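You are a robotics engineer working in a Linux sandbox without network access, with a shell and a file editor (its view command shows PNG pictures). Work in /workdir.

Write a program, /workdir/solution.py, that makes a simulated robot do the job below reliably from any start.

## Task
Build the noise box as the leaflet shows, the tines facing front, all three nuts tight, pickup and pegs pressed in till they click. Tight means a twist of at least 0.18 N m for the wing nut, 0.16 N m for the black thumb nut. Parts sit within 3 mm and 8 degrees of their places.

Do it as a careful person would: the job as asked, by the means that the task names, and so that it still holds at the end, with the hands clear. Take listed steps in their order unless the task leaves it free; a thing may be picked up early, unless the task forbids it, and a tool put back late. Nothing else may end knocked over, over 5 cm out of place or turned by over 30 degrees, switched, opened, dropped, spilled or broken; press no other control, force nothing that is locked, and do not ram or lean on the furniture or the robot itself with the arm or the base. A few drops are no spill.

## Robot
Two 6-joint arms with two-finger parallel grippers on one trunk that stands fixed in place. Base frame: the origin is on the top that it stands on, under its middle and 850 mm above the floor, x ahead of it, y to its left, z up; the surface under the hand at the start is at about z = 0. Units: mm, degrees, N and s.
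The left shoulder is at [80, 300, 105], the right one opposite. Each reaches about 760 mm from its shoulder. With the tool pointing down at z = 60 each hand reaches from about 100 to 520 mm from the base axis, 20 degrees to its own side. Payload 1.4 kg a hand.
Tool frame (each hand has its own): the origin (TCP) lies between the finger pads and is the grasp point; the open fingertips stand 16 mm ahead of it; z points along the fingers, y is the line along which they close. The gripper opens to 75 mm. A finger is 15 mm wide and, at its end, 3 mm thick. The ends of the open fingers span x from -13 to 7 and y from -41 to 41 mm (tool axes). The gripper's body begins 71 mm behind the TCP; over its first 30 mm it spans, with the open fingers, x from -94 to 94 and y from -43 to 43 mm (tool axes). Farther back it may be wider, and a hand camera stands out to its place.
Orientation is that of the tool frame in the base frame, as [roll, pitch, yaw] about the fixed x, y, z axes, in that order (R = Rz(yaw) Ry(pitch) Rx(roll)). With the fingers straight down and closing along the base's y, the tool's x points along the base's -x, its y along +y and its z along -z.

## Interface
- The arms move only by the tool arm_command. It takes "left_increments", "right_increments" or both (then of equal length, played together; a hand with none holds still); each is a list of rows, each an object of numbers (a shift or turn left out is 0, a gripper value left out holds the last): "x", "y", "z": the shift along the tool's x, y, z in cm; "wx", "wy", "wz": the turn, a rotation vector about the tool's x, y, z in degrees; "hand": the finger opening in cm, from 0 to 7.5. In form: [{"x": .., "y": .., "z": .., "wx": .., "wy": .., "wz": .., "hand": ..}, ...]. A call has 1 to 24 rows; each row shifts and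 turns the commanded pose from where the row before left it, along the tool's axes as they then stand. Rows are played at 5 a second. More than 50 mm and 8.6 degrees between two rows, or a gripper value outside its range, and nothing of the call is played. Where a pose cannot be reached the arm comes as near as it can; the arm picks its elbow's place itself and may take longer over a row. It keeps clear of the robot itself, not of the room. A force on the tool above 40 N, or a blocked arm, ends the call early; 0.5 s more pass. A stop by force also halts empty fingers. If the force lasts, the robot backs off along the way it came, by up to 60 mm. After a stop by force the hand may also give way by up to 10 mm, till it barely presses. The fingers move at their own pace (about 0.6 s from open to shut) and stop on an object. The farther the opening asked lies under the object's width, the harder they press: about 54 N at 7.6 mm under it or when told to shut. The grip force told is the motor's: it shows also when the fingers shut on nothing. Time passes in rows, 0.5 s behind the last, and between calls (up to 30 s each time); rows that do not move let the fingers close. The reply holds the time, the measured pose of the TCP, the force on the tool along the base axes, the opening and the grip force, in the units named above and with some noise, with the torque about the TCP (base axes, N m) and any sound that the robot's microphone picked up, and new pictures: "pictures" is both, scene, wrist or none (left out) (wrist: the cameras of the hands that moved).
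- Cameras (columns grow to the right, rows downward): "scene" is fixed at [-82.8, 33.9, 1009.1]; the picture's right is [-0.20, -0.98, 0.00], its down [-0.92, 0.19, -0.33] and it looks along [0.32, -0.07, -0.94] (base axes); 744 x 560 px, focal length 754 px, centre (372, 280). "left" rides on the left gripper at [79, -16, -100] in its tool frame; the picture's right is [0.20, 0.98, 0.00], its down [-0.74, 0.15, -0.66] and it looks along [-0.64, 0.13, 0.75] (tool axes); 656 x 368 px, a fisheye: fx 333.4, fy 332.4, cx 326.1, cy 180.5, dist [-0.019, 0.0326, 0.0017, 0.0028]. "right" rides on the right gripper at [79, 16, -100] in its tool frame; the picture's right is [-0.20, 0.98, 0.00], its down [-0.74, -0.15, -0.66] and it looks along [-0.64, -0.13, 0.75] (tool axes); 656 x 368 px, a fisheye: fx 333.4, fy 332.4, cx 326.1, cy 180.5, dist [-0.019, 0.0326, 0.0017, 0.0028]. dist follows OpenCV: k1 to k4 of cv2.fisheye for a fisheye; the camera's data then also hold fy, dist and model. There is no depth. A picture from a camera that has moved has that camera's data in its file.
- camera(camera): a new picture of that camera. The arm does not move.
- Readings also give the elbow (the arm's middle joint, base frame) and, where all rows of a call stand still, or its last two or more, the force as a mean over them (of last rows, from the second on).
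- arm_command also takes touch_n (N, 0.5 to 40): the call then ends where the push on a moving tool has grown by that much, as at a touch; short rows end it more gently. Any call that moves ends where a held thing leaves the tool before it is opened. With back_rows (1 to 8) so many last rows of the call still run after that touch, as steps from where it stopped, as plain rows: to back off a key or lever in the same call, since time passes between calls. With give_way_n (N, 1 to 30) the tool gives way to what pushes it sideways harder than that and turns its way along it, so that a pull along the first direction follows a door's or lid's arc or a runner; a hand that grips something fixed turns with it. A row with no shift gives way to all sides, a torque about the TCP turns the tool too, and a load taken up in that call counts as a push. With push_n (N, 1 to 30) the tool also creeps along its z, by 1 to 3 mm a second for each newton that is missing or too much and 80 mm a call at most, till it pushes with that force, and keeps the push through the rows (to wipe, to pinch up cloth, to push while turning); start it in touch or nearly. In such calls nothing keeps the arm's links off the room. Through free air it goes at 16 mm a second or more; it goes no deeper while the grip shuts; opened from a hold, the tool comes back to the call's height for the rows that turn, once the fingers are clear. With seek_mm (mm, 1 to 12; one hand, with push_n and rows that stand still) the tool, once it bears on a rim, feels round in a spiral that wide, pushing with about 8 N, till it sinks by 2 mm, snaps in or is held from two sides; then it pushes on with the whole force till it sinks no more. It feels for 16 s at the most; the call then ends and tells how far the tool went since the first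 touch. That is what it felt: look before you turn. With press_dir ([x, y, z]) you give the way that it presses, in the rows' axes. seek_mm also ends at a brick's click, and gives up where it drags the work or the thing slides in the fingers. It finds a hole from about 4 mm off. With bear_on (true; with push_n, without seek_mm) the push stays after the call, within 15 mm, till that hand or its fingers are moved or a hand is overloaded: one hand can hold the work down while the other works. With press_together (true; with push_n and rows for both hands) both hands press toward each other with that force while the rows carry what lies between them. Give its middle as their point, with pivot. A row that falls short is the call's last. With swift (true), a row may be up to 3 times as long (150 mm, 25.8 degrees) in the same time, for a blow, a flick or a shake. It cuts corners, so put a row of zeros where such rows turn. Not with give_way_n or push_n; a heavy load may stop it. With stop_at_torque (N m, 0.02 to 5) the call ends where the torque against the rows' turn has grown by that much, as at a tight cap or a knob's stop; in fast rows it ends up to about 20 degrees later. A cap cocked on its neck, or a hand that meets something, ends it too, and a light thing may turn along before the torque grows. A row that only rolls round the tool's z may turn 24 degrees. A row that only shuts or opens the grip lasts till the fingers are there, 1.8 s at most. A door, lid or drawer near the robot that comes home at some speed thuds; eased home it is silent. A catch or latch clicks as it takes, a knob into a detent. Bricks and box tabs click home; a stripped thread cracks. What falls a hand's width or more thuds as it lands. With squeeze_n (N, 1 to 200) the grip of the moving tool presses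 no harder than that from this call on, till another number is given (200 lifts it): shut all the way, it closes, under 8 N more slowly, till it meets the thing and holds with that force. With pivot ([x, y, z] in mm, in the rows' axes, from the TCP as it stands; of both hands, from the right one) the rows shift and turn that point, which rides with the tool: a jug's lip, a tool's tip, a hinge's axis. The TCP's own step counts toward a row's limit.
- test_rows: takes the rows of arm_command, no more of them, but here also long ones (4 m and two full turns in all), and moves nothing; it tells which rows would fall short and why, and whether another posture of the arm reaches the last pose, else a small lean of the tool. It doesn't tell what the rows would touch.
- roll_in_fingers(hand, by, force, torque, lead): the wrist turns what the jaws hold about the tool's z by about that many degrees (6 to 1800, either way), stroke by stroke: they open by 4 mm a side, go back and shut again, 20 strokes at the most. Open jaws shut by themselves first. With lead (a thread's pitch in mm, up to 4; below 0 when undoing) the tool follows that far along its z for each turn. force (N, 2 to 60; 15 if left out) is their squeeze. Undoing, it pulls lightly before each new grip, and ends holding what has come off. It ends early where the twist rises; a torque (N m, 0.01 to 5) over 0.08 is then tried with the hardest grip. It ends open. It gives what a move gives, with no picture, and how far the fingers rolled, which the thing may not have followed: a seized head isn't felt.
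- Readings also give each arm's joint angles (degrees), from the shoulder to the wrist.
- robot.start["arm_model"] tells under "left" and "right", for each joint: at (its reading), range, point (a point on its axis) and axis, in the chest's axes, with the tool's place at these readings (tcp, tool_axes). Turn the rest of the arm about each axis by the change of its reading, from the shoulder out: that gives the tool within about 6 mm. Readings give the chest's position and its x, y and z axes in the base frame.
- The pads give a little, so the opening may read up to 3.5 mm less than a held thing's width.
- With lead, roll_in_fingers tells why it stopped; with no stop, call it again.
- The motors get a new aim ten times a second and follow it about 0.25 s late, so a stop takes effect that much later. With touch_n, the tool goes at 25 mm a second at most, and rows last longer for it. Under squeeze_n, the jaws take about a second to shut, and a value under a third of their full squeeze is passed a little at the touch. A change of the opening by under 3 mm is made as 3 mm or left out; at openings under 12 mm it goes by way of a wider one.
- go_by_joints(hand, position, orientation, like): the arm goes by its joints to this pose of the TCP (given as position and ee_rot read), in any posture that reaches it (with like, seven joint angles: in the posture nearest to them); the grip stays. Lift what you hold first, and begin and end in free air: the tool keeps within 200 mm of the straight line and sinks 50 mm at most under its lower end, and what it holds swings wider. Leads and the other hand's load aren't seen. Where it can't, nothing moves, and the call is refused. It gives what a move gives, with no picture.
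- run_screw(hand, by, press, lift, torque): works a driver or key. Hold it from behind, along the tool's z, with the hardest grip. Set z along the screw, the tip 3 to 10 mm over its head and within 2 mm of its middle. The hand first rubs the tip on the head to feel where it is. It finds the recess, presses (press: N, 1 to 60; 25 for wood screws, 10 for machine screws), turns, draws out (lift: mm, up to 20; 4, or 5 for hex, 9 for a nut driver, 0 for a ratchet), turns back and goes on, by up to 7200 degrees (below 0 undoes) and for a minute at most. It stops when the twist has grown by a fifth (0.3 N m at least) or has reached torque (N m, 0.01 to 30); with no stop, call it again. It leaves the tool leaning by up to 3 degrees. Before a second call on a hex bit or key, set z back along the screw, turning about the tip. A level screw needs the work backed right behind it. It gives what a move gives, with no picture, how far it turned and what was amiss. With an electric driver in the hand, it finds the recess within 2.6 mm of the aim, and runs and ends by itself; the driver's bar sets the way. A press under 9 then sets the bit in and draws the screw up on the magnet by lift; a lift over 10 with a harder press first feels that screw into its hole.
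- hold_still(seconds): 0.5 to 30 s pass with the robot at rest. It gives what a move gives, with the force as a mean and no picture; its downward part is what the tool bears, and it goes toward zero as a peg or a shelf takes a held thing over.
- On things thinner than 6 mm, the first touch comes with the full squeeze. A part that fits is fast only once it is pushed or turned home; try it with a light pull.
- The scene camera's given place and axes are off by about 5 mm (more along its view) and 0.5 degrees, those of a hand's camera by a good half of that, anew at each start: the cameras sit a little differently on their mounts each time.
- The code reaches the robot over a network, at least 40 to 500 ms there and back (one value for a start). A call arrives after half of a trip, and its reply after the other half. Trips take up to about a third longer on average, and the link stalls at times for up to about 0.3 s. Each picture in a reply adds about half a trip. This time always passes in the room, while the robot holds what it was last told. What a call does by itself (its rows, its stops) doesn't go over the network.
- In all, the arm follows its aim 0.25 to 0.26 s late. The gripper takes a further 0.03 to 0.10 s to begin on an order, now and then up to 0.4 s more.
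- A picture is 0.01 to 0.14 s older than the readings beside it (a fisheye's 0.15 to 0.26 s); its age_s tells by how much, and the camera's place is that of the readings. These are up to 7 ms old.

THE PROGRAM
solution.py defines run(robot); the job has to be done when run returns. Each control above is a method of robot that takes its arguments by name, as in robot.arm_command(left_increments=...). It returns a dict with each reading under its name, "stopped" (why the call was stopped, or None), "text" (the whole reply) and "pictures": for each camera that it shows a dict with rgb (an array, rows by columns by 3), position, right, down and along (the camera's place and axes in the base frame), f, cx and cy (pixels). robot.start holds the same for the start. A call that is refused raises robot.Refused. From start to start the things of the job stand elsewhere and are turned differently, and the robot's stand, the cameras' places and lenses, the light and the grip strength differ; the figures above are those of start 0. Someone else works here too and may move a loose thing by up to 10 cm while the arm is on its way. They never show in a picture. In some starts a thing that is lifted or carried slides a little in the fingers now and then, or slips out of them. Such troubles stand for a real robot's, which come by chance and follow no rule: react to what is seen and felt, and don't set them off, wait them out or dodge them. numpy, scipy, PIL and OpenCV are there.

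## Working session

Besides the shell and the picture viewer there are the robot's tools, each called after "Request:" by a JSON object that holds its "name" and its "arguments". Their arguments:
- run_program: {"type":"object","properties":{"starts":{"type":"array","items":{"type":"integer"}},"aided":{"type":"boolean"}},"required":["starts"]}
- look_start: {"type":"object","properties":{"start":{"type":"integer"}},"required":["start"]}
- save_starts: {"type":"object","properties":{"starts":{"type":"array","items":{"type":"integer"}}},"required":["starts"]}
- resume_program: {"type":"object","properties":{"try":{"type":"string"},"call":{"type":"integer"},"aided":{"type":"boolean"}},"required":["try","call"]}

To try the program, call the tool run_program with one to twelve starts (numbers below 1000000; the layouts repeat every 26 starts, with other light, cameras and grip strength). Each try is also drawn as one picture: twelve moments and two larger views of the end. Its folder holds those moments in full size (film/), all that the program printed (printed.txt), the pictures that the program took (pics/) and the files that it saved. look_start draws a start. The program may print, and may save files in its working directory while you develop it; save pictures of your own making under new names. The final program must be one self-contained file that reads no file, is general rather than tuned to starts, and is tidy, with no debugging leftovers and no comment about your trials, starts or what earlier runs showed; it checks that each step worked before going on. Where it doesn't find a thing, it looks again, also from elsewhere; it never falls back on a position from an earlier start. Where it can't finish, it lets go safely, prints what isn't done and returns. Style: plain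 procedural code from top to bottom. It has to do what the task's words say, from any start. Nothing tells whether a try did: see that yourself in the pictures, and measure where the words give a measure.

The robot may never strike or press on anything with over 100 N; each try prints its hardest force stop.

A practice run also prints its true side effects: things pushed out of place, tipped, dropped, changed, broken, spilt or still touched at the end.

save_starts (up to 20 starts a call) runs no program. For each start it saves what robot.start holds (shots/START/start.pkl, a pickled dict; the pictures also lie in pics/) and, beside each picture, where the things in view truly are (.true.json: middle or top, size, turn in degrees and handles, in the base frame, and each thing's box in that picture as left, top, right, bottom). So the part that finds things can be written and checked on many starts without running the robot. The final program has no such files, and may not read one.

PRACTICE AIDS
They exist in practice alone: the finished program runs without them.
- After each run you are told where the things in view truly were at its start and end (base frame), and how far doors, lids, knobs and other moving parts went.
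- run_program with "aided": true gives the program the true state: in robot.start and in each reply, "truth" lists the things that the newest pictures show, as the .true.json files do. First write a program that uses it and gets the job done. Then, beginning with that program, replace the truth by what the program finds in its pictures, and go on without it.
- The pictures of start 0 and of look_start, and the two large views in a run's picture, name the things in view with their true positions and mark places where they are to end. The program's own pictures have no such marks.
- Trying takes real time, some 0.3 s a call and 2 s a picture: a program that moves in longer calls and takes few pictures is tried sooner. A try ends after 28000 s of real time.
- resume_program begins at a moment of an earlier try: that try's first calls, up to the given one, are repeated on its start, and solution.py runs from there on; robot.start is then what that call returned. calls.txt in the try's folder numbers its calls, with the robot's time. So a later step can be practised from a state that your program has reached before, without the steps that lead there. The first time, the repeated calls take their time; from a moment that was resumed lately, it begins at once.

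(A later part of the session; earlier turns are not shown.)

```bash
cd /workdir; wc -l src/*.py; cat src/a_*.py src/b_*.py src/c_*.py
```

```text
  176 src/a_geometry.py
   50 src/b_shapes.py
  138 src/c_parts.py
  156 src/d_vision.py
  116 src/e_belief.py
  155 src/f_motion.py
  257 src/g_planning.py
  169 src/h_finding.py
  119 src/i_seeing.py
  439 src/j_steps.py
   95 src/k_run.py
 1870 total
"""Builds the noise box with two soft arms, guided by the cameras on the hands.

Lengths are in mm and angles in degrees. A pose is a 4 x 4 matrix. "Read" poses are those that the motors report;
all other poses are true ones, from a model of the arms that is corrected with every picture.
"""
import copy
import functools
import itertools
import re

import cv2
import numpy as np
from scipy.linalg import block_diag
from scipy.spatial import ConvexHull
from scipy.spatial.distance import cdist
from scipy.spatial.transform import Rotation

# ---------------------------------------------------------------- poses

def rx(a):
    c, s = np.cos(np.radians(a)), np.sin(np.radians(a))
    return np.array([[1, 0, 0], [0, c, -s], [0, s, c]])


def ry(a):
    c, s = np.cos(np.radians(a)), np.sin(np.radians(a))
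    return np.array([[c, 0, s], [0, 1, 0], [-s, 0, c]])


def rz(a):
    c, s = np.cos(np.radians(a)), np.sin(np.radians(a))
    return np.array([[c, -s, 0], [s, c, 0], [0, 0, 1]])


def pose(R=np.eye(3), p=(0, 0, 0)):
    T = np.eye(4)
    T[:3, :3], T[:3, 3] = R, p
    return T


def shift(x, y, z):
    return pose(p=(x, y, z))


def inverse(T):
    return pose(T[:3, :3].T, -T[:3, :3].T @ T[:3, 3])


def place(T, points):
    return np.asarray(points) @ T[:3, :3].T + T[:3, 3]


def twist(v):
    """The pose of a shift v[:3] and a rotation vector v[3:]."""
    return pose(cv2.Rodrigues(np.radians(v[3:6]))[0], v[:3])


def untwist(T):
    return np.r_[T[:3, 3], Rotation.from_matrix(T[:3, :3]).as_rotvec(degrees=True)]


def gap(A, B):
    """The shift and turn from pose A to pose B, along the base axes."""
    return untwist(pose(B[:3, :3] @ A[:3, :3].T, B[:3, 3] - A[:3, 3]))


def doubt_about(T, spread):
    """The covariance of a pose that is off by this spread (shifts and turns) in the frame T, which rides with it."""
    A = np.array([untwist(T @ twist(0.01 * axis) @ inverse(T)) / 0.01 for axis in np.eye(6)]).T
    return A @ np.diag(np.square(spread)) @ A.T


def yaw_of(T):
    return np.degrees(np.arctan2(T[1, 0], T[0, 0]))


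def wrap(angle, period=360):
    return (angle + period / 2) % period - period / 2


def length(v):
    return np.linalg.norm(v, axis=-1)


# ---------------------------------------------------------------- arm kinematics

SIDE = {'left': 1.0, 'right': -1.0}
JOINT_LOW = np.array([-148.0, -88, 2, -88, 2, -118])
JOINT_HIGH = np.array([173.0, 118, 175, 88, 178, 118])
JOINT_AXIS = (2, 1, 1, 1, 0, 2)
LINK_MASSES = ((1, 1.3, (0, 0, 132)), (2, 1.0, (122, 0, 50)), (3, 0.45, (10, 0, -50)), (4, 0.4, (0, 0, -15)),
               (5, 0.7, (-10, 0, -90)))


def link_poses(hand, q):
    """The poses of the six links and of the tool."""
    s = SIDE[hand]
    steps = (pose(rz(-s * q[0]), (60, 300 * s, 0)), pose(ry(q[1]), (20, 0, 105)), pose(ry(q[2] - 90), (0, 0, 264)),
             pose(ry(q[3] - 90), (245, 0, 60)), pose(rx(s * (q[4] - 90)), (0, 0, -74)), pose(rz(s * q[5])),
             pose(ry(180), (-44, 0, -166.2)))
    return np.array(list(itertools.accumulate(steps, np.matmul)))


def joint_axes(hand, links):
    s = SIDE[hand]
    return links[range(6), :3, JOINT_AXIS] * np.array([-s, 1, 1, 1, s, s])[:, None]


def jacobian(hand, links, point):
    """How a point that rides on the tool shifts, and the tool turns, for a degree of each joint."""
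    axes = joint_axes(hand, links)
    return np.hstack([np.radians(np.cross(axes, point - links[:6, :3, 3])), axes]).T


def gravity_torques(hand, q):
    links = link_poses(hand, q)
    axes, torques = joint_axes(hand, links), np.zeros(6)
    for link, mass, centre in LINK_MASSES:
        arm = place(links[link], centre) - links[:link + 1, :3, 3]
        torques[:link + 1] += (axes[:link + 1, 1] * arm[:, 0] - axes[:link + 1, 0] * arm[:, 1]) * mass * 0.00981
    return torques


def solve_joints(hand, T):
    """The joint angles at which the tool is read at T, elbow up; None beyond the arm's length."""
    s = SIDE[hand]
    wrist = T @ inverse(pose(ry(180), (-44, 0, -166.2)))
    x, y, z = wrist[:3, 3] - (60, 300 * s, 105)
    azimuth = np.degrees(np.arctan2(y, x))
    pitch, lean, roll = Rotation.from_matrix(rz(-azimuth) @ wrist[:3, :3]).as_euler('YXZ', degrees=True)
    out, up = np.hypot(x, y) - 20 + 74 * np.sin(np.radians(pitch)), z + 74 * np.cos(np.radians(pitch))
    span, forearm = np.hypot(out, up), np.hypot(245, 60)
    if not 60 < span < 264 + forearm - 4:
        return None
    shoulder = np.arctan2(out, up) - np.arccos((264 ** 2 + span ** 2 - forearm ** 2) / (2 * 264 * span))
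    slope = np.degrees(np.arctan2(60, 245) - np.arctan2(up - 264 * np.cos(shoulder), out - 264 * np.sin(shoulder)))
    shoulder = np.degrees(shoulder)
    return np.array([-s * azimuth, shoulder, slope - shoulder + 90, pitch - slope + 90, 90 + s * lean, s * roll])


# ---------------------------------------------------------------- cameras

def project(picture, points):
    """The pixels of points in the camera's frame."""
    x, y, z = np.moveaxis(points, -1, 0)
    if 'dist' in picture:
        r = np.hypot(x, y) + 1e-6
        angle, k = np.arctan2(r, z), picture['dist']
        a2 = np.minimum(angle * angle, 2.5)
        scale = angle * (1 + a2 * (k[0] + a2 * (k[1] + a2 * (k[2] + a2 * k[3])))) / r
    else:
        scale = 1 / np.maximum(z, 1e-3)
    return np.stack([picture['cx'] + picture['f'] * scale * x,
                     picture['cy'] + picture.get('fy', picture['f']) * scale * y], -1)


def rays(picture, pixels):
    """The directions of pixels in the camera's frame."""
    x = (pixels[..., 0] - picture['cx']) / picture['f']
    y = (pixels[..., 1] - picture['cy']) / picture.get('fy', picture['f'])
    r = np.hypot(x, y) + 1e-9
    angle = np.arctan(r)
    if 'dist' in picture:
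        k = picture['dist']
        for _ in range(8):
            a2 = angle * angle
            angle = r / (1 + a2 * (k[0] + a2 * (k[1] + a2 * (k[2] + a2 * k[3]))))
    return np.stack([np.sin(angle) * x / r, np.sin(angle) * y / r, np.cos(angle)], -1)


def sample(image, pixels):
    """The image's values at an array of pixels (two axes of them); zero outside."""
    pixels = pixels.astype(np.float32)
    return cv2.remap(image, pixels[..., 0], pixels[..., 1], cv2.INTER_LINEAR)


# ---------------------------------------------------------------- shapes

def block(x0, x1, y0, y1, z0, z1):
    return np.array(list(itertools.product((x0, x1), (y0, y1), (z0, z1))), float)


def ring(x, y, z, radius, count=24):
    a = np.arange(count) * 2 * np.pi / count
    return np.stack([x + radius * np.cos(a), y + radius * np.sin(a), np.full(count, float(z))], 1)


def turned(profile, x=0, y=0, count=24):
    """The corners of a turned body, from the (radius, height) pairs of its profile."""
    return np.vstack([ring(x, y, z, radius, count) for radius, z in profile])


def circle(x, y, z, radius):
    return ring(x, y, z, radius, 48)[np.arange(49) % 48]


def make_shape(solids, lines=(), bare=(), borders=(), facing=(0, 0, 1), step=0.5):
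    """A thing made of convex solids, with points along all its edges.

    Lines are drawn on faces that look one way. Bare solids are of steel, which has no colour of its own,
    and borders are lines above which the colour ends."""
    planes, edges = [], []
    for index, corners in enumerate([*solids, *bare]):
        hull = ConvexHull(corners)
        faces = hull.equations
        planes.append(faces[np.unique(faces.round(4), axis=0, return_index=True)[1]])
        for i, k in itertools.product(range(len(faces)), range(3)):
            j = hull.neighbors[i, k]
            bend = faces[i, :3] @ faces[j, :3]
            if j > i and bend < 0.9999:
                edges.append(np.r_[corners[np.delete(hull.simplices[i], k)].ravel(), faces[i, :3], faces[j, :3],
                                   bend < 0.6, index < len(solids)])
    for line in lines:
        edges += [np.r_[a, b, facing, facing, 1, 0] for a, b in zip(line, line[1:])]
    for line in borders:
        edges += [np.r_[a, b, 0, 0, 1, 0, 0, -0.5, 1, 1] for a, b in zip(line, line[1:])]
    edges = np.array(edges)
    span = edges[:, 3:6] - edges[:, :3]
    counts = np.ceil(length(span) / step).astype(int)
    which = np.repeat(np.arange(len(edges)), counts)
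    fraction = np.concatenate([(np.arange(n) + 0.5) / n for n in counts])
    return {'solids': [*solids, *bare], 'planes': planes, 'points': edges[which, :3] + fraction[:, None] * span[which],
            'steps': (span / counts[:, None])[which], 'face_a': edges[which, 6:9], 'face_b': edges[which, 9:12],
            'crease': edges[which, 12] > 0, 'painted': edges[which, 13] > 0, 'rank': np.arange(len(which)) * 0.618034 % 1}


# ---------------------------------------------------------------- the kit and the room

# The box's frame lies on its top, with x to the right and y to the back. A part's frame lies under its middle.
BOX_TOP, STUD_TIP, POST_TIP = 43.0, 27.5, 67.0
STUDS, POST, RECESS = ((-98, -12), (-38, -12)), (86, -28), (14, -30)
SOCKETS = {'red peg': -108, 'yellow peg': -74, 'green peg': -40, 'blue peg': -6, 'short spring': 52, 'long spring': 100}
SOCKET_ROW = 54
PEG_LENGTHS = {'red peg': 58, 'yellow peg': 74, 'green peg': 90, 'blue peg': 106, 'short spring': 60, 'long spring': 88}
STAND_HOLES = {'red peg': (-22, -44), 'green peg': (22, -44), 'blue peg': (-22, 0), 'short spring': (22, 0),
               'long spring': (-22, 44), 'yellow peg': (22, 44)}
TIPS = shift(1, 0, 16)
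WING = ((7, 0.5), (15.6, 8.3), (15.9, 14), (13.1, 16.6), (9.3, 15.5), (5.7, 8.5))


def box_shape():
    bolts = [turned([(2.9, 0), (2.9, tip - 2.8), (1.7, tip)], *spot, 16)
             for spot, tip in zip((*STUDS, POST), (STUD_TIP, STUD_TIP, POST_TIP))]
    marks = [circle(x, SOCKET_ROW, 0, radius) for x in SOCKETS.values() for radius in ((5.6, 2.8), (6.6, 3.85))[x > 0]]
    return make_shape([block(-130, 130, -80, 80, -15, 0), block(-129.7, 129.7, -79.7, 79.7, -40, -15), *bolts],
                      [circle(*RECESS, 0, 17.17), *marks], step=1.0)


def round_shape(profile, hole, marks=(), count=32):
    rings = [(hole, profile[-1][1]), *marks]
    return make_shape([turned(profile, count=count)], [circle(0, 0, z, radius) for radius, z in rings])


def sleeve_shape(top):
    return round_shape([(6.6, 0), (7.1, 0.6), (7.1, top - 0.6), (6.6, top)], 3.1, [(6.6, top)])


def bar_shape(width, height, extras=()):
    return make_shape([block(-43.8, 43.8, -width / 2, width / 2, 0, height), *extras],
                      [circle(x, 0, height, 3.35) for x in (-30, 30)])


def wing_nut_shape():
    wings = [np.array([(side * x, y, z) for x, z in WING for y in (-1.5, 1.5)]) for side in (1, -1)]
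    return make_shape([turned([(6.9, 0), (6.6, 8.7)]), *wings], [circle(0, 0, 8.7, 3.1)])


def peg_shape(name):
    top = PEG_LENGTHS[name]
    if 'spring' in name:
        return make_shape([turned([(8.5, 12), (8.5, 19), (7.6, 22.5)]), turned([(3.5, 0), (3.5, 12)])],
                          bare=[turned([(7.85, 21), (7.85, top)])], borders=[circle(0, 0, 22, 8)])
    return make_shape([turned([(5.9, top - 15.7), (7.5, top - 14), (7.5, top - 2), (5.3, top + 0.2)]),
                       turned([(6.5, 12), (6.5, 22.7), (3.3, 25)]), turned([(2.5, 0), (2.5, 12)], count=12)],
                      bare=[turned([(1.5, 25), (1.5, top - 15.7)], count=12)])


def finger_edges(opening):
    edge = np.array([(7.1, 22.9, -47.85), (7.35, 7.4, -11.4), (6.9, 2.8, 16), (6.9, 0, 16), (-4.9, 0, 15.9),
                     (-23.7, 0.4, -5.85), (-46.3, 2.1, -30.85)])
    return make_shape([], [(edge + (0, opening / 2, 0)) * (1, side, 1) for side in (1, -1)], facing=(0, 0, -1))


@functools.lru_cache(maxsize=20)
def gripper_shape(opening):
    knuckle = [(7.4, 0, -11), (7.4, 7.4, -11), (-28, 0, -11), (-28, 6, -11)]
    tip = [(7, 0, 16), (-5, 0, 16), (7, 3, 16), (-5, 3, 16)]
    root = [(7.4, 0, -71), (7.4, 26, -55), (7.4, 26, -71), (-85, 0, -71), (-85, 20, -71)]
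    fingers = [(np.array(knuckle + end) + (0, opening / 2, 0)) * (1, side, 1) for end in (tip, root) for side in (1, -1)]
    return make_shape([*fingers, block(-94, -5, -60, 60, -101, -68)], step=50)


SHAPES = {
    'box': box_shape(),
    'stand': make_shape([block(-44, 44, -66, 66, 0, 18)], step=1.0),
    'leaflet': make_shape([np.array([(x, y, z) for x in (-210, 210) for y, z in ((0, 0), (148.5, 257), (297, 0))])], step=2.0),
    'bridge': bar_shape(19.6, 9.5),
    'comb': bar_shape(17.7, 8.8, [block(14 * k - 39.1, 14 * k - 30.9, 5 * k - 57.1, -8.8, 7.7, 8) for k in range(6)]),
    'left wing nut': wing_nut_shape(),
    'right wing nut': wing_nut_shape(),
    'pickup': round_shape([(16.8, 0), (17, 18.7), (15, 20.8)], 15),
    'black sleeve': sleeve_shape(30),
    'large bell': round_shape([(28, 0), (28, 8.2), (26.9, 13), (23.7, 18.5), (17.1, 22.5), (7, 24.1)], 3.3, count=48),
    'white sleeve': sleeve_shape(22),
    'small bell': round_shape([(22, 0), (22, 8.9), (19.7, 12), (15.6, 16), (12.4, 18.5), (6.8, 20)], 3.3, [(22, 8.9)], 48),
    'thumb nut': round_shape([(11.7, 0), (11.7, 9.9)], 3.1),
    **{name: peg_shape(name) for name in PEG_LENGTHS},
}

# The colours of each thing; the first one is that of its first solid.
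PAINTS = {
    'box': ('wood', 'walnut'), 'stand': ('wood', 'walnut'), 'leaflet': ('white', 'wood'), 'bridge': ('walnut',),
    'comb': ('red', 'white'), 'left wing nut': ('brass',), 'right wing nut': ('brass',), 'pickup': ('orange',),
    'black sleeve': ('black',), 'large bell': ('brass',), 'white sleeve': ('white',), 'small bell': ('brass',),
    'thumb nut': ('black',), 'short spring': ('brass', 'orange'), 'long spring': ('brass', 'orange'),
    **{colour + ' peg': (colour, 'brass') for colour in ('red', 'yellow', 'green', 'blue')},
}

# After what turn about its upright axis a thing looks the same again; those not named are round.
PERIODS = {'box': 360, 'stand': 180, 'leaflet': 360, 'bridge': 180, 'comb': 360, 'left wing nut': 180, 'right wing nut': 180}

# The things that may topple, and how long they are.
SLIM = {'black sleeve': 30, 'white sleeve': 22, **PEG_LENGTHS}

# Where each part ends in the box's frame, in the leaflet's order.
SEATS = {
    'bridge': (-68, -12, 0), 'comb': (-68, -12, 10), 'left wing nut': (*STUDS[0], 19), 'right wing nut': (*STUDS[1], 19),
    'pickup': (*RECESS, -10), 'black sleeve': (*POST, 0), 'large bell': (*POST, 9), 'white sleeve': (*POST, 33),
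    'small bell': (*POST, 38), 'thumb nut': (*POST, 58), **{name: (x, SOCKET_ROW, -12) for name, x in SOCKETS.items()},
}

PRESSED = ('pickup', *SOCKETS)

# Where the fingertips hold each part, in its own frame, and how wide it is there.
GRIPS = {
    'bridge': ((0, 0, 3), 20), 'comb': ((-7, -19, 2.5), 56), 'left wing nut': ((0, 0, 2), 13.4),
    'right wing nut': ((0, 0, 2), 13.4), 'pickup': ((0, 0, 13.5), 33.6), 'black sleeve': ((0, 0, 14), 14),
    'large bell': ((0, 0, 3), 56), 'white sleeve': ((0, 0, 8), 14), 'small bell': ((0, 0, 3), 44),
    'thumb nut': ((0, 0, 3), 23.6), 'short spring': ((0, 0, 33), 16), 'long spring': ((0, 0, 42), 16),
    **{name: ((0, 0, top - 17), 15) for name, top in PEG_LENGTHS.items() if 'peg' in name},
}

# How far up inside a bell its hole begins.
CROWNS = {'large bell': 21, 'small bell': 17}

ROOM = make_shape([block(-300, 900, -520, -437, 0, 900), block(690, 800, -500, 800, 0, 900), block(430, 800, 350, 700, 0, 300),
                   turned([(55, 0), (55, 60)]), turned([(35, 0), (35, 900)])], step=100)

things = {}
lost = {}
mounted = {}
racked = set(STAND_HOLES)
clicked = set()
fallen = set()


def layout():
    """The pose of every thing that is known and is not in a hand."""
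    if 'box' not in belief['rest']:
        return dict(things)
    box = landmark('box')
    return {'box': box, **things, **{name: box @ T for name, T in mounted.items()}}
```

```bash
cd /workdir; cat src/d_*.py src/e_*.py
```

```text
# ---------------------------------------------------------------- fitting shapes to pictures

# A tint is log(red / green), log(blue / green) and log brightness. Colours are ranges of tints less that of the table.
GREY = np.array([-0.08, 0.02, 4.67])
COLOURS = {
    'brass': ((0.1, -3, -2), (0.4, -0.5, 2)), 'orange': ((0.42, -3, -2), (0.8, -0.4, 2)),
    'red': ((0.55, -0.36, -2), (3, 0.2, 2)), 'yellow': ((0.05, -3, -0.6), (0.4, -0.9, 2)),
    'green': ((-3, -1, -2), (-0.25, 0.1, 2)), 'blue': ((-3, 0.25, -2), (-0.1, 3, 2)),
    'walnut': ((0.15, -0.38, -3), (0.45, -0.05, -0.3)), 'wood': ((0.08, -0.6, -0.7), (0.38, -0.17, 2)),
    'black': ((-0.13, -0.15, -5), (0.13, 0.15, -0.55)), 'white': ((-0.1, -0.17, 0.22), (0.12, 0.1, 5)),
}


def prepare(picture):
    """Adds a smoothed image, its tints and a field of edge directions (by the doubled angle) to a picture."""
    image = cv2.GaussianBlur(np.asarray(picture['rgb'], np.float32), (0, 0), 0.6)
    gx, gy = cv2.Sobel(image, -1, 1, 0, scale=0.125), cv2.Sobel(image, -1, 0, 1, scale=0.125)
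    xx, yy, xy = (gx * gx).sum(-1), (gy * gy).sum(-1), (gx * gy).sum(-1)
    power = np.sqrt(xx + yy + 1e-3)
    field = np.dstack([xx - yy, 2 * xy]) / (power * (power + 5))[..., None]
    tints = cv2.transform(np.log(image + 8), np.array([[1, -1, 0], [0, -1, 1], [1 / 3, 1 / 3, 1 / 3]]))
    return dict(picture, image=image, field=field, tints=tints, paints={})


def paint(picture, colours):
    """How surely each pixel has one of these colours, from 0 to 1."""
    if colours not in picture['paints']:
        tints = picture['tints'] - picture['table']
        inside = [(np.minimum(tints - low, high - tints) / (0.08, 0.1, 0.25)).min(-1) for low, high in map(COLOURS.get, colours)]
        picture['paints'][colours] = np.clip(np.max(inside, 0) + 0.5, 0, 1).astype(np.float32)
    return picture['paints'][colours]


def in_frame(picture, pixels):
    return ((pixels > 3) & (pixels < np.array(np.shape(picture['rgb'])[1::-1]) - 4)).all(1)


def hidden(solids, eye, points, grow):
    """Which points lie behind one of the solids (each given by its planes), as seen from the eye."""
    behind = np.zeros(len(points), bool)
    for planes in solids:
        start = planes[:, :3] @ eye + planes[:, 3] - grow
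        change = (points - eye) @ planes[:, :3].T
        crossing = -start / np.where(np.abs(change) < 1e-9, 1e-9, change)
        enter = np.where(change < 0, crossing, 0).max(1)
        leave = np.where(change >= 0, crossing, 1).min(1)
        behind |= np.maximum(enter, 0) < np.minimum(leave, 1)
    return behind


def outline(picture, shape, X, blockers=(), spacing=3.0):
    """The edge points of a shape at pose X (camera frame) that should show, with their normals in the picture.

    Blockers are (shape, pose) pairs that may stand in the way. The normals of the rim point outward."""
    eye = inverse(X)[:3, 3]
    sight = eye - shape['points']
    front_a, front_b = (shape['face_a'] * sight).sum(1) > 0, (shape['face_b'] * sight).sum(1) > 0
    seen = length(np.cross(shape['steps'], sight)) / length(sight) ** 2 * picture['f']
    k = np.flatnonzero(((front_a != front_b) | (front_a & shape['crease'])) & (shape['rank'] < seen / spacing))
    pixels = project(picture, place(X, shape['points'][k]))
    whole, k = k, k[in_frame(picture, pixels)]
    framed, k = len(k), k[~hidden(shape['planes'], eye, shape['points'][k], -0.08)]
    in_front = len(k)
    short = shape['points'] + 5 * sight / length(sight)[:, None]
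    for other, Y in blockers:
        k = k[~hidden(other['planes'], inverse(Y)[:3, 3], place(inverse(Y) @ X, short[k]), 1.0)]
    points, steps = shape['points'][k], shape['steps'][k]
    outward = np.cross(steps, sight[k])
    outward *= np.where((outward * (shape['face_a'][k] + shape['face_b'][k])).sum(1) < 0, -1, 1)[:, None]
    pixels = project(picture, place(X, points))
    along = project(picture, place(X, points + 0.1 * steps)) - pixels
    normals = along[:, ::-1] * (1, -1) / (length(along)[:, None] + 1e-12)
    aside = project(picture, place(X, points + 0.1 * outward / length(outward)[:, None])) - pixels
    normals *= np.where((normals * aside).sum(1) < 0, -1, 1)[:, None]
    rim = front_a[k] != front_b[k]
    return {'points': points, 'pixels': pixels, 'normals': normals, 'rim': rim, 'painted': rim & shape['painted'][k],
            'shown': framed / max(len(whole), 1) * len(k) / max(in_front, 1)}


def agreement(field, pixels, normals):
    """How well the picture's edges at these pixels run across these normals, from -1 to 1."""
    found = sample(field, pixels)
    x, y = normals[..., 0], normals[..., 1]
    return found[..., 0] * (x * x - y * y) + found[..., 1] * 2 * x * y


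def contrast(mask, pixels, edge, width):
    """How much more of a mask lies just inside the rim of an outline at these pixels than just outside it."""
    rim, normals = pixels[:, edge['painted']], width * edge['normals'][edge['painted']]
    return (sample(mask, rim - normals) - sample(mask, rim + normals)).mean(1) if len(normals) else np.zeros(len(pixels))


def scan(picture, shape, starts, axes, span, blockers=(), mask=None):
    """Tries the shape on a grid of shifts along two axes, around each of some poses; gives the best pose."""
    scale = picture['f'] / length(starts[0][:3, 3])
    step = max(1.5 / scale, span / 9)
    field = cv2.GaussianBlur(picture['field'], (0, 0), 0.4 * step * scale)
    mask = None if mask is None else cv2.GaussianBlur(mask, (0, 0), 0.5 * step * scale)
    steps = np.arange(-int(span / step), int(span / step) + 1) * step
    grid = np.array(list(itertools.product(steps, steps))) @ axes
    best, best_pose = -np.inf, starts[0]
    for X in starts:
        edge = outline(picture, shape, X, blockers)
        edge = {key: edge[key][::1 + len(edge['points']) // 200] for key in ('points', 'normals', 'painted')}
        if len(edge['points']) >= 8:
            pixels = project(picture, (place(X, edge['points']) + grid[:, None]).astype(np.float32))
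            scores = agreement(field, pixels, edge['normals']).mean(1) - 0.01 * length(grid) / (span + step)
            if mask is not None:
                scores += 0.5 * contrast(mask, pixels, edge, max(2, step * scale))
            if scores.max() > best:
                best, best_pose = scores.max(), shift(*grid[scores.argmax()]) @ X
    return best_pose


def nearest_edges(picture, pixels, normals, reach):
    """For each point, how far along its normal the likeliest edge lies, and how clear that edge is."""
    offsets = np.arange(-reach - 1.5, reach + 1.6, 0.5)
    line = pixels[:, None] + offsets[:, None] * normals[:, None]
    aside = (normals[:, ::-1] * (1, -1))[:, None]
    profile = sum(sample(picture['image'], line + k * aside) for k in (-1, 0, 1)) / 3
    slope = length(profile[:, 4:] - profile[:, :-4])
    before, middle, after = slope[:, :-2], slope[:, 1:-1], slope[:, 2:]
    clear = middle / (middle + 12) * (agreement(picture['field'], line[:, 3:-3], normals[:, None]) > 0.1)
    clear *= (middle >= before) & (middle > after)
    rows = np.arange(len(pixels))
    k = (clear * np.exp(-0.7 * (offsets[3:-3] / reach) ** 2)).argmax(1)
    a, b, c = before[rows, k], middle[rows, k], after[rows, k]
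    return offsets[3:-3][k] + 0.25 * np.clip((a - c) / np.minimum(a - 2 * b + c, -1e-3), -2, 2), clear[rows, k]


def fit(picture, shape, X, doubt, blockers=(), reaches=(6, 4, 2.5, 2)):
    """Moves a shape onto the picture's edges, as far as the covariance of its pose (in its own frame) allows.

    Gives the pose, what the picture alone tells about it (an information matrix), and the share of its edges found."""
    prior = np.linalg.inv(block_diag(doubt, 0.25 ** 2))
    v, start = np.zeros(7), X
    for reach in reaches:
        edge = outline(picture, shape, X, blockers)
        points, pixels, normals = edge['points'], edge['pixels'], edge['normals']
        if len(points) < 12:
            return {'pose': X, 'information': np.zeros((6, 6)), 'share': 0.0, 'edge': dict(edge, found=np.zeros(len(points), bool))}
        offsets, clear = nearest_edges(picture, pixels, normals, reach)
        push = np.stack([((project(picture, place(X, points + 0.01 * e)) - pixels) * normals).sum(1) / 0.01
                         for e in np.eye(3)], 1)
        J = np.c_[push, np.radians(np.cross(points, push)), edge['rim']]
        offsets += J[:, :6] @ v[:6]
        for width in np.maximum(reach / np.array([1.5, 2.5, 4]), 0.6):
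            weights = (clear > 0.3) * clear / (1 + ((offsets - J @ v) / width) ** 2) ** 2 / width ** 2
            information = J.T @ (J * weights[:, None])
            v = np.linalg.solve(information + prior, J.T @ (weights * offsets))
        X = start @ twist(v)
    found = (clear > 0.3) & (np.abs(offsets - J @ v) < 1)
    information = information[:6, :6] - np.outer(information[6, :6], information[6, :6]) / (information + prior)[6, 6]
    return {'pose': X, 'information': information, 'share': found.mean(), 'edge': dict(edge, found=found)}


# ---------------------------------------------------------------- where the hands truly are

# The belief is a Kalman filter. For each arm it holds the joints' offsets, their give under gravity, the camera's
# seat, the lean of the arm's base and a passing error of each joint; then the poses of the box and of one part.
ARM_MEAN = np.r_[np.zeros(6), 0.07, 0.07, 1.0, 1.0, np.zeros(14)]
PASSING = np.array([0.06, 0.05, 0.06, 0.08, 0.08, 0.08])
ARM_SPREAD = np.r_[np.full(6, 2.0), 0.1, 0.1, 1.0, 1.0, 2.5, 2.5, 5, 0.35, 0.35, 0.35, 0.5, 0.5, PASSING]
SLOT = {'left': np.arange(24), 'right': np.arange(24, 48), 'box': np.arange(48, 54), 'part': np.arange(54, 60)}
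BACKLASH = np.array([0.14, 0, 0, 0.03, 0.04, 0.02])

belief = {}
arms = {}
session = {}


def true_tool(hand, q=None, mean=None):
    """The tool's true pose at the joint readings q (by default the present ones)."""
    x = (belief['mean'] if mean is None else mean)[SLOT[hand]]
    q = arms[hand]['q'] if q is None else q
    give = np.r_[0, x[6:10], 0] * gravity_torques(hand, q)
    base = shift(60, 300 * SIDE[hand], 0)
    lean = base @ pose(rx(x[16]) @ ry(x[17])) @ inverse(base)
    return lean @ link_poses(hand, q + x[:6] + give + x[18:24] + arms[hand]['slack'])[-1]


def camera_seat(hand, mean=None):
    return arms[hand]['seat'] @ twist((belief['mean'] if mean is None else mean)[SLOT[hand]][10:16])


def true_camera(hand, mean=None):
    return true_tool(hand, None, mean) @ camera_seat(hand, mean)


def landmark(slot, mean=None):
    return twist((belief['mean'] if mean is None else mean)[SLOT[slot]]) @ belief['rest'][slot]


def set_landmark(slot, T, spread):
    """Starts a landmark afresh at pose T."""
    k = SLOT[slot]
    belief['mean'][k], belief['rest'][slot] = np.r_[T[:2, 3], np.zeros(4)], shift(-T[0, 3], -T[1, 3], 0) @ T
    belief['cov'][k, :], belief['cov'][:, k] = 0, 0
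    belief['cov'][k, k] = np.square(spread)


def slopes(predict, mean, indices):
    """A predicted pose, and how it changes (in its own frame) with the belief."""
    X, H = predict(mean), np.zeros((6, len(mean)))
    for k in indices:
        H[:, k] = untwist(inverse(X) @ predict(mean + 0.01 * (np.arange(len(mean)) == k))) / 0.01
    return X, H


def learn(predict, indices, found):
    """Corrects the belief with a pose that was found in a picture."""
    prior, mean = np.linalg.inv(belief['cov']), belief['mean']
    for _ in range(3):
        X, H = slopes(predict, mean, indices)
        pull = H.T @ found['information']
        cov = np.linalg.inv(prior + pull @ H)
        mean = mean + cov @ (pull @ untwist(inverse(X) @ found['pose']) + prior @ (belief['mean'] - mean))
    belief.update(mean=mean, cov=(cov + cov.T) / 2)


def joints_for(hand, T):
    """The joint readings at which the tool truly stands at T; None where the arm does not get there."""
    aim = T
    for _ in range(3):
        q = solve_joints(hand, aim)
        if q is None:
            return None
        aim = aim @ inverse(true_tool(hand, q)) @ T
    return q if (q > JOINT_LOW + 3).all() and (q < JOINT_HIGH - 3).all() else None


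def read_joints(hand, reply):
    T = pose(Rotation.from_euler('xyz', reply[hand + '_ee_rot'], degrees=True).as_matrix(), reply[hand + '_position'])
    q = np.array(reply[hand + '_joint angles'], float)[[0, 1, 3, 4, 5, 6]]
    links = link_poses(hand, q)
    weights = np.repeat([0.3, 0.9], 3)
    J = jacobian(hand, links, links[6, :3, 3]) * weights[:, None]
    return q + np.linalg.solve(J.T @ J + np.eye(6), J.T @ (gap(links[6], T) * weights)), T


def note(reply):
    """Takes over the readings of a reply."""
    for hand, arm in arms.items():
        q = read_joints(hand, reply)[0]
        moved = q - arm['q']
        arm.update(q=q, opening=reply[hand + '_opening'], slack=np.clip(arm['slack'] - moved, -BACKLASH, BACKLASH))
        keep, k = np.exp(-length(moved) / 20), SLOT[hand][18:]
        belief['mean'][k] *= keep
        belief['cov'][k, :] *= keep
        belief['cov'][:, k] *= keep
        belief['cov'][k, k] += (1 - keep ** 2) * PASSING ** 2
    session['reply'] = reply
    session['clicks'] += bool(re.search('heard:.*(snap|click)', reply.get('text', '')))
    return reply


def given_pose(picture):
    U, _, V = np.linalg.svd(np.array([picture['right'], picture['down'], picture['along']], float).T)
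    return pose(U @ V, picture['position'])


def begin(robot):
    session.update(robot=robot, clicks=0, tried=[], scene=given_pose(robot.start['pictures']['scene']))
    belief.update(mean=np.r_[ARM_MEAN, ARM_MEAN, np.zeros(12)], rest={},
                  cov=np.diag(np.r_[ARM_SPREAD, ARM_SPREAD, np.ones(12)] ** 2))
    for hand in SIDE:
        q, T = read_joints(hand, robot.start)
        arms[hand] = {'q': q, 'aim': q, 'slack': np.zeros(6), 'stick': np.zeros((2, 6)), 'load': None,
                      'seat': inverse(T) @ given_pose(robot.start['pictures'][hand])}
    note(robot.start)
```

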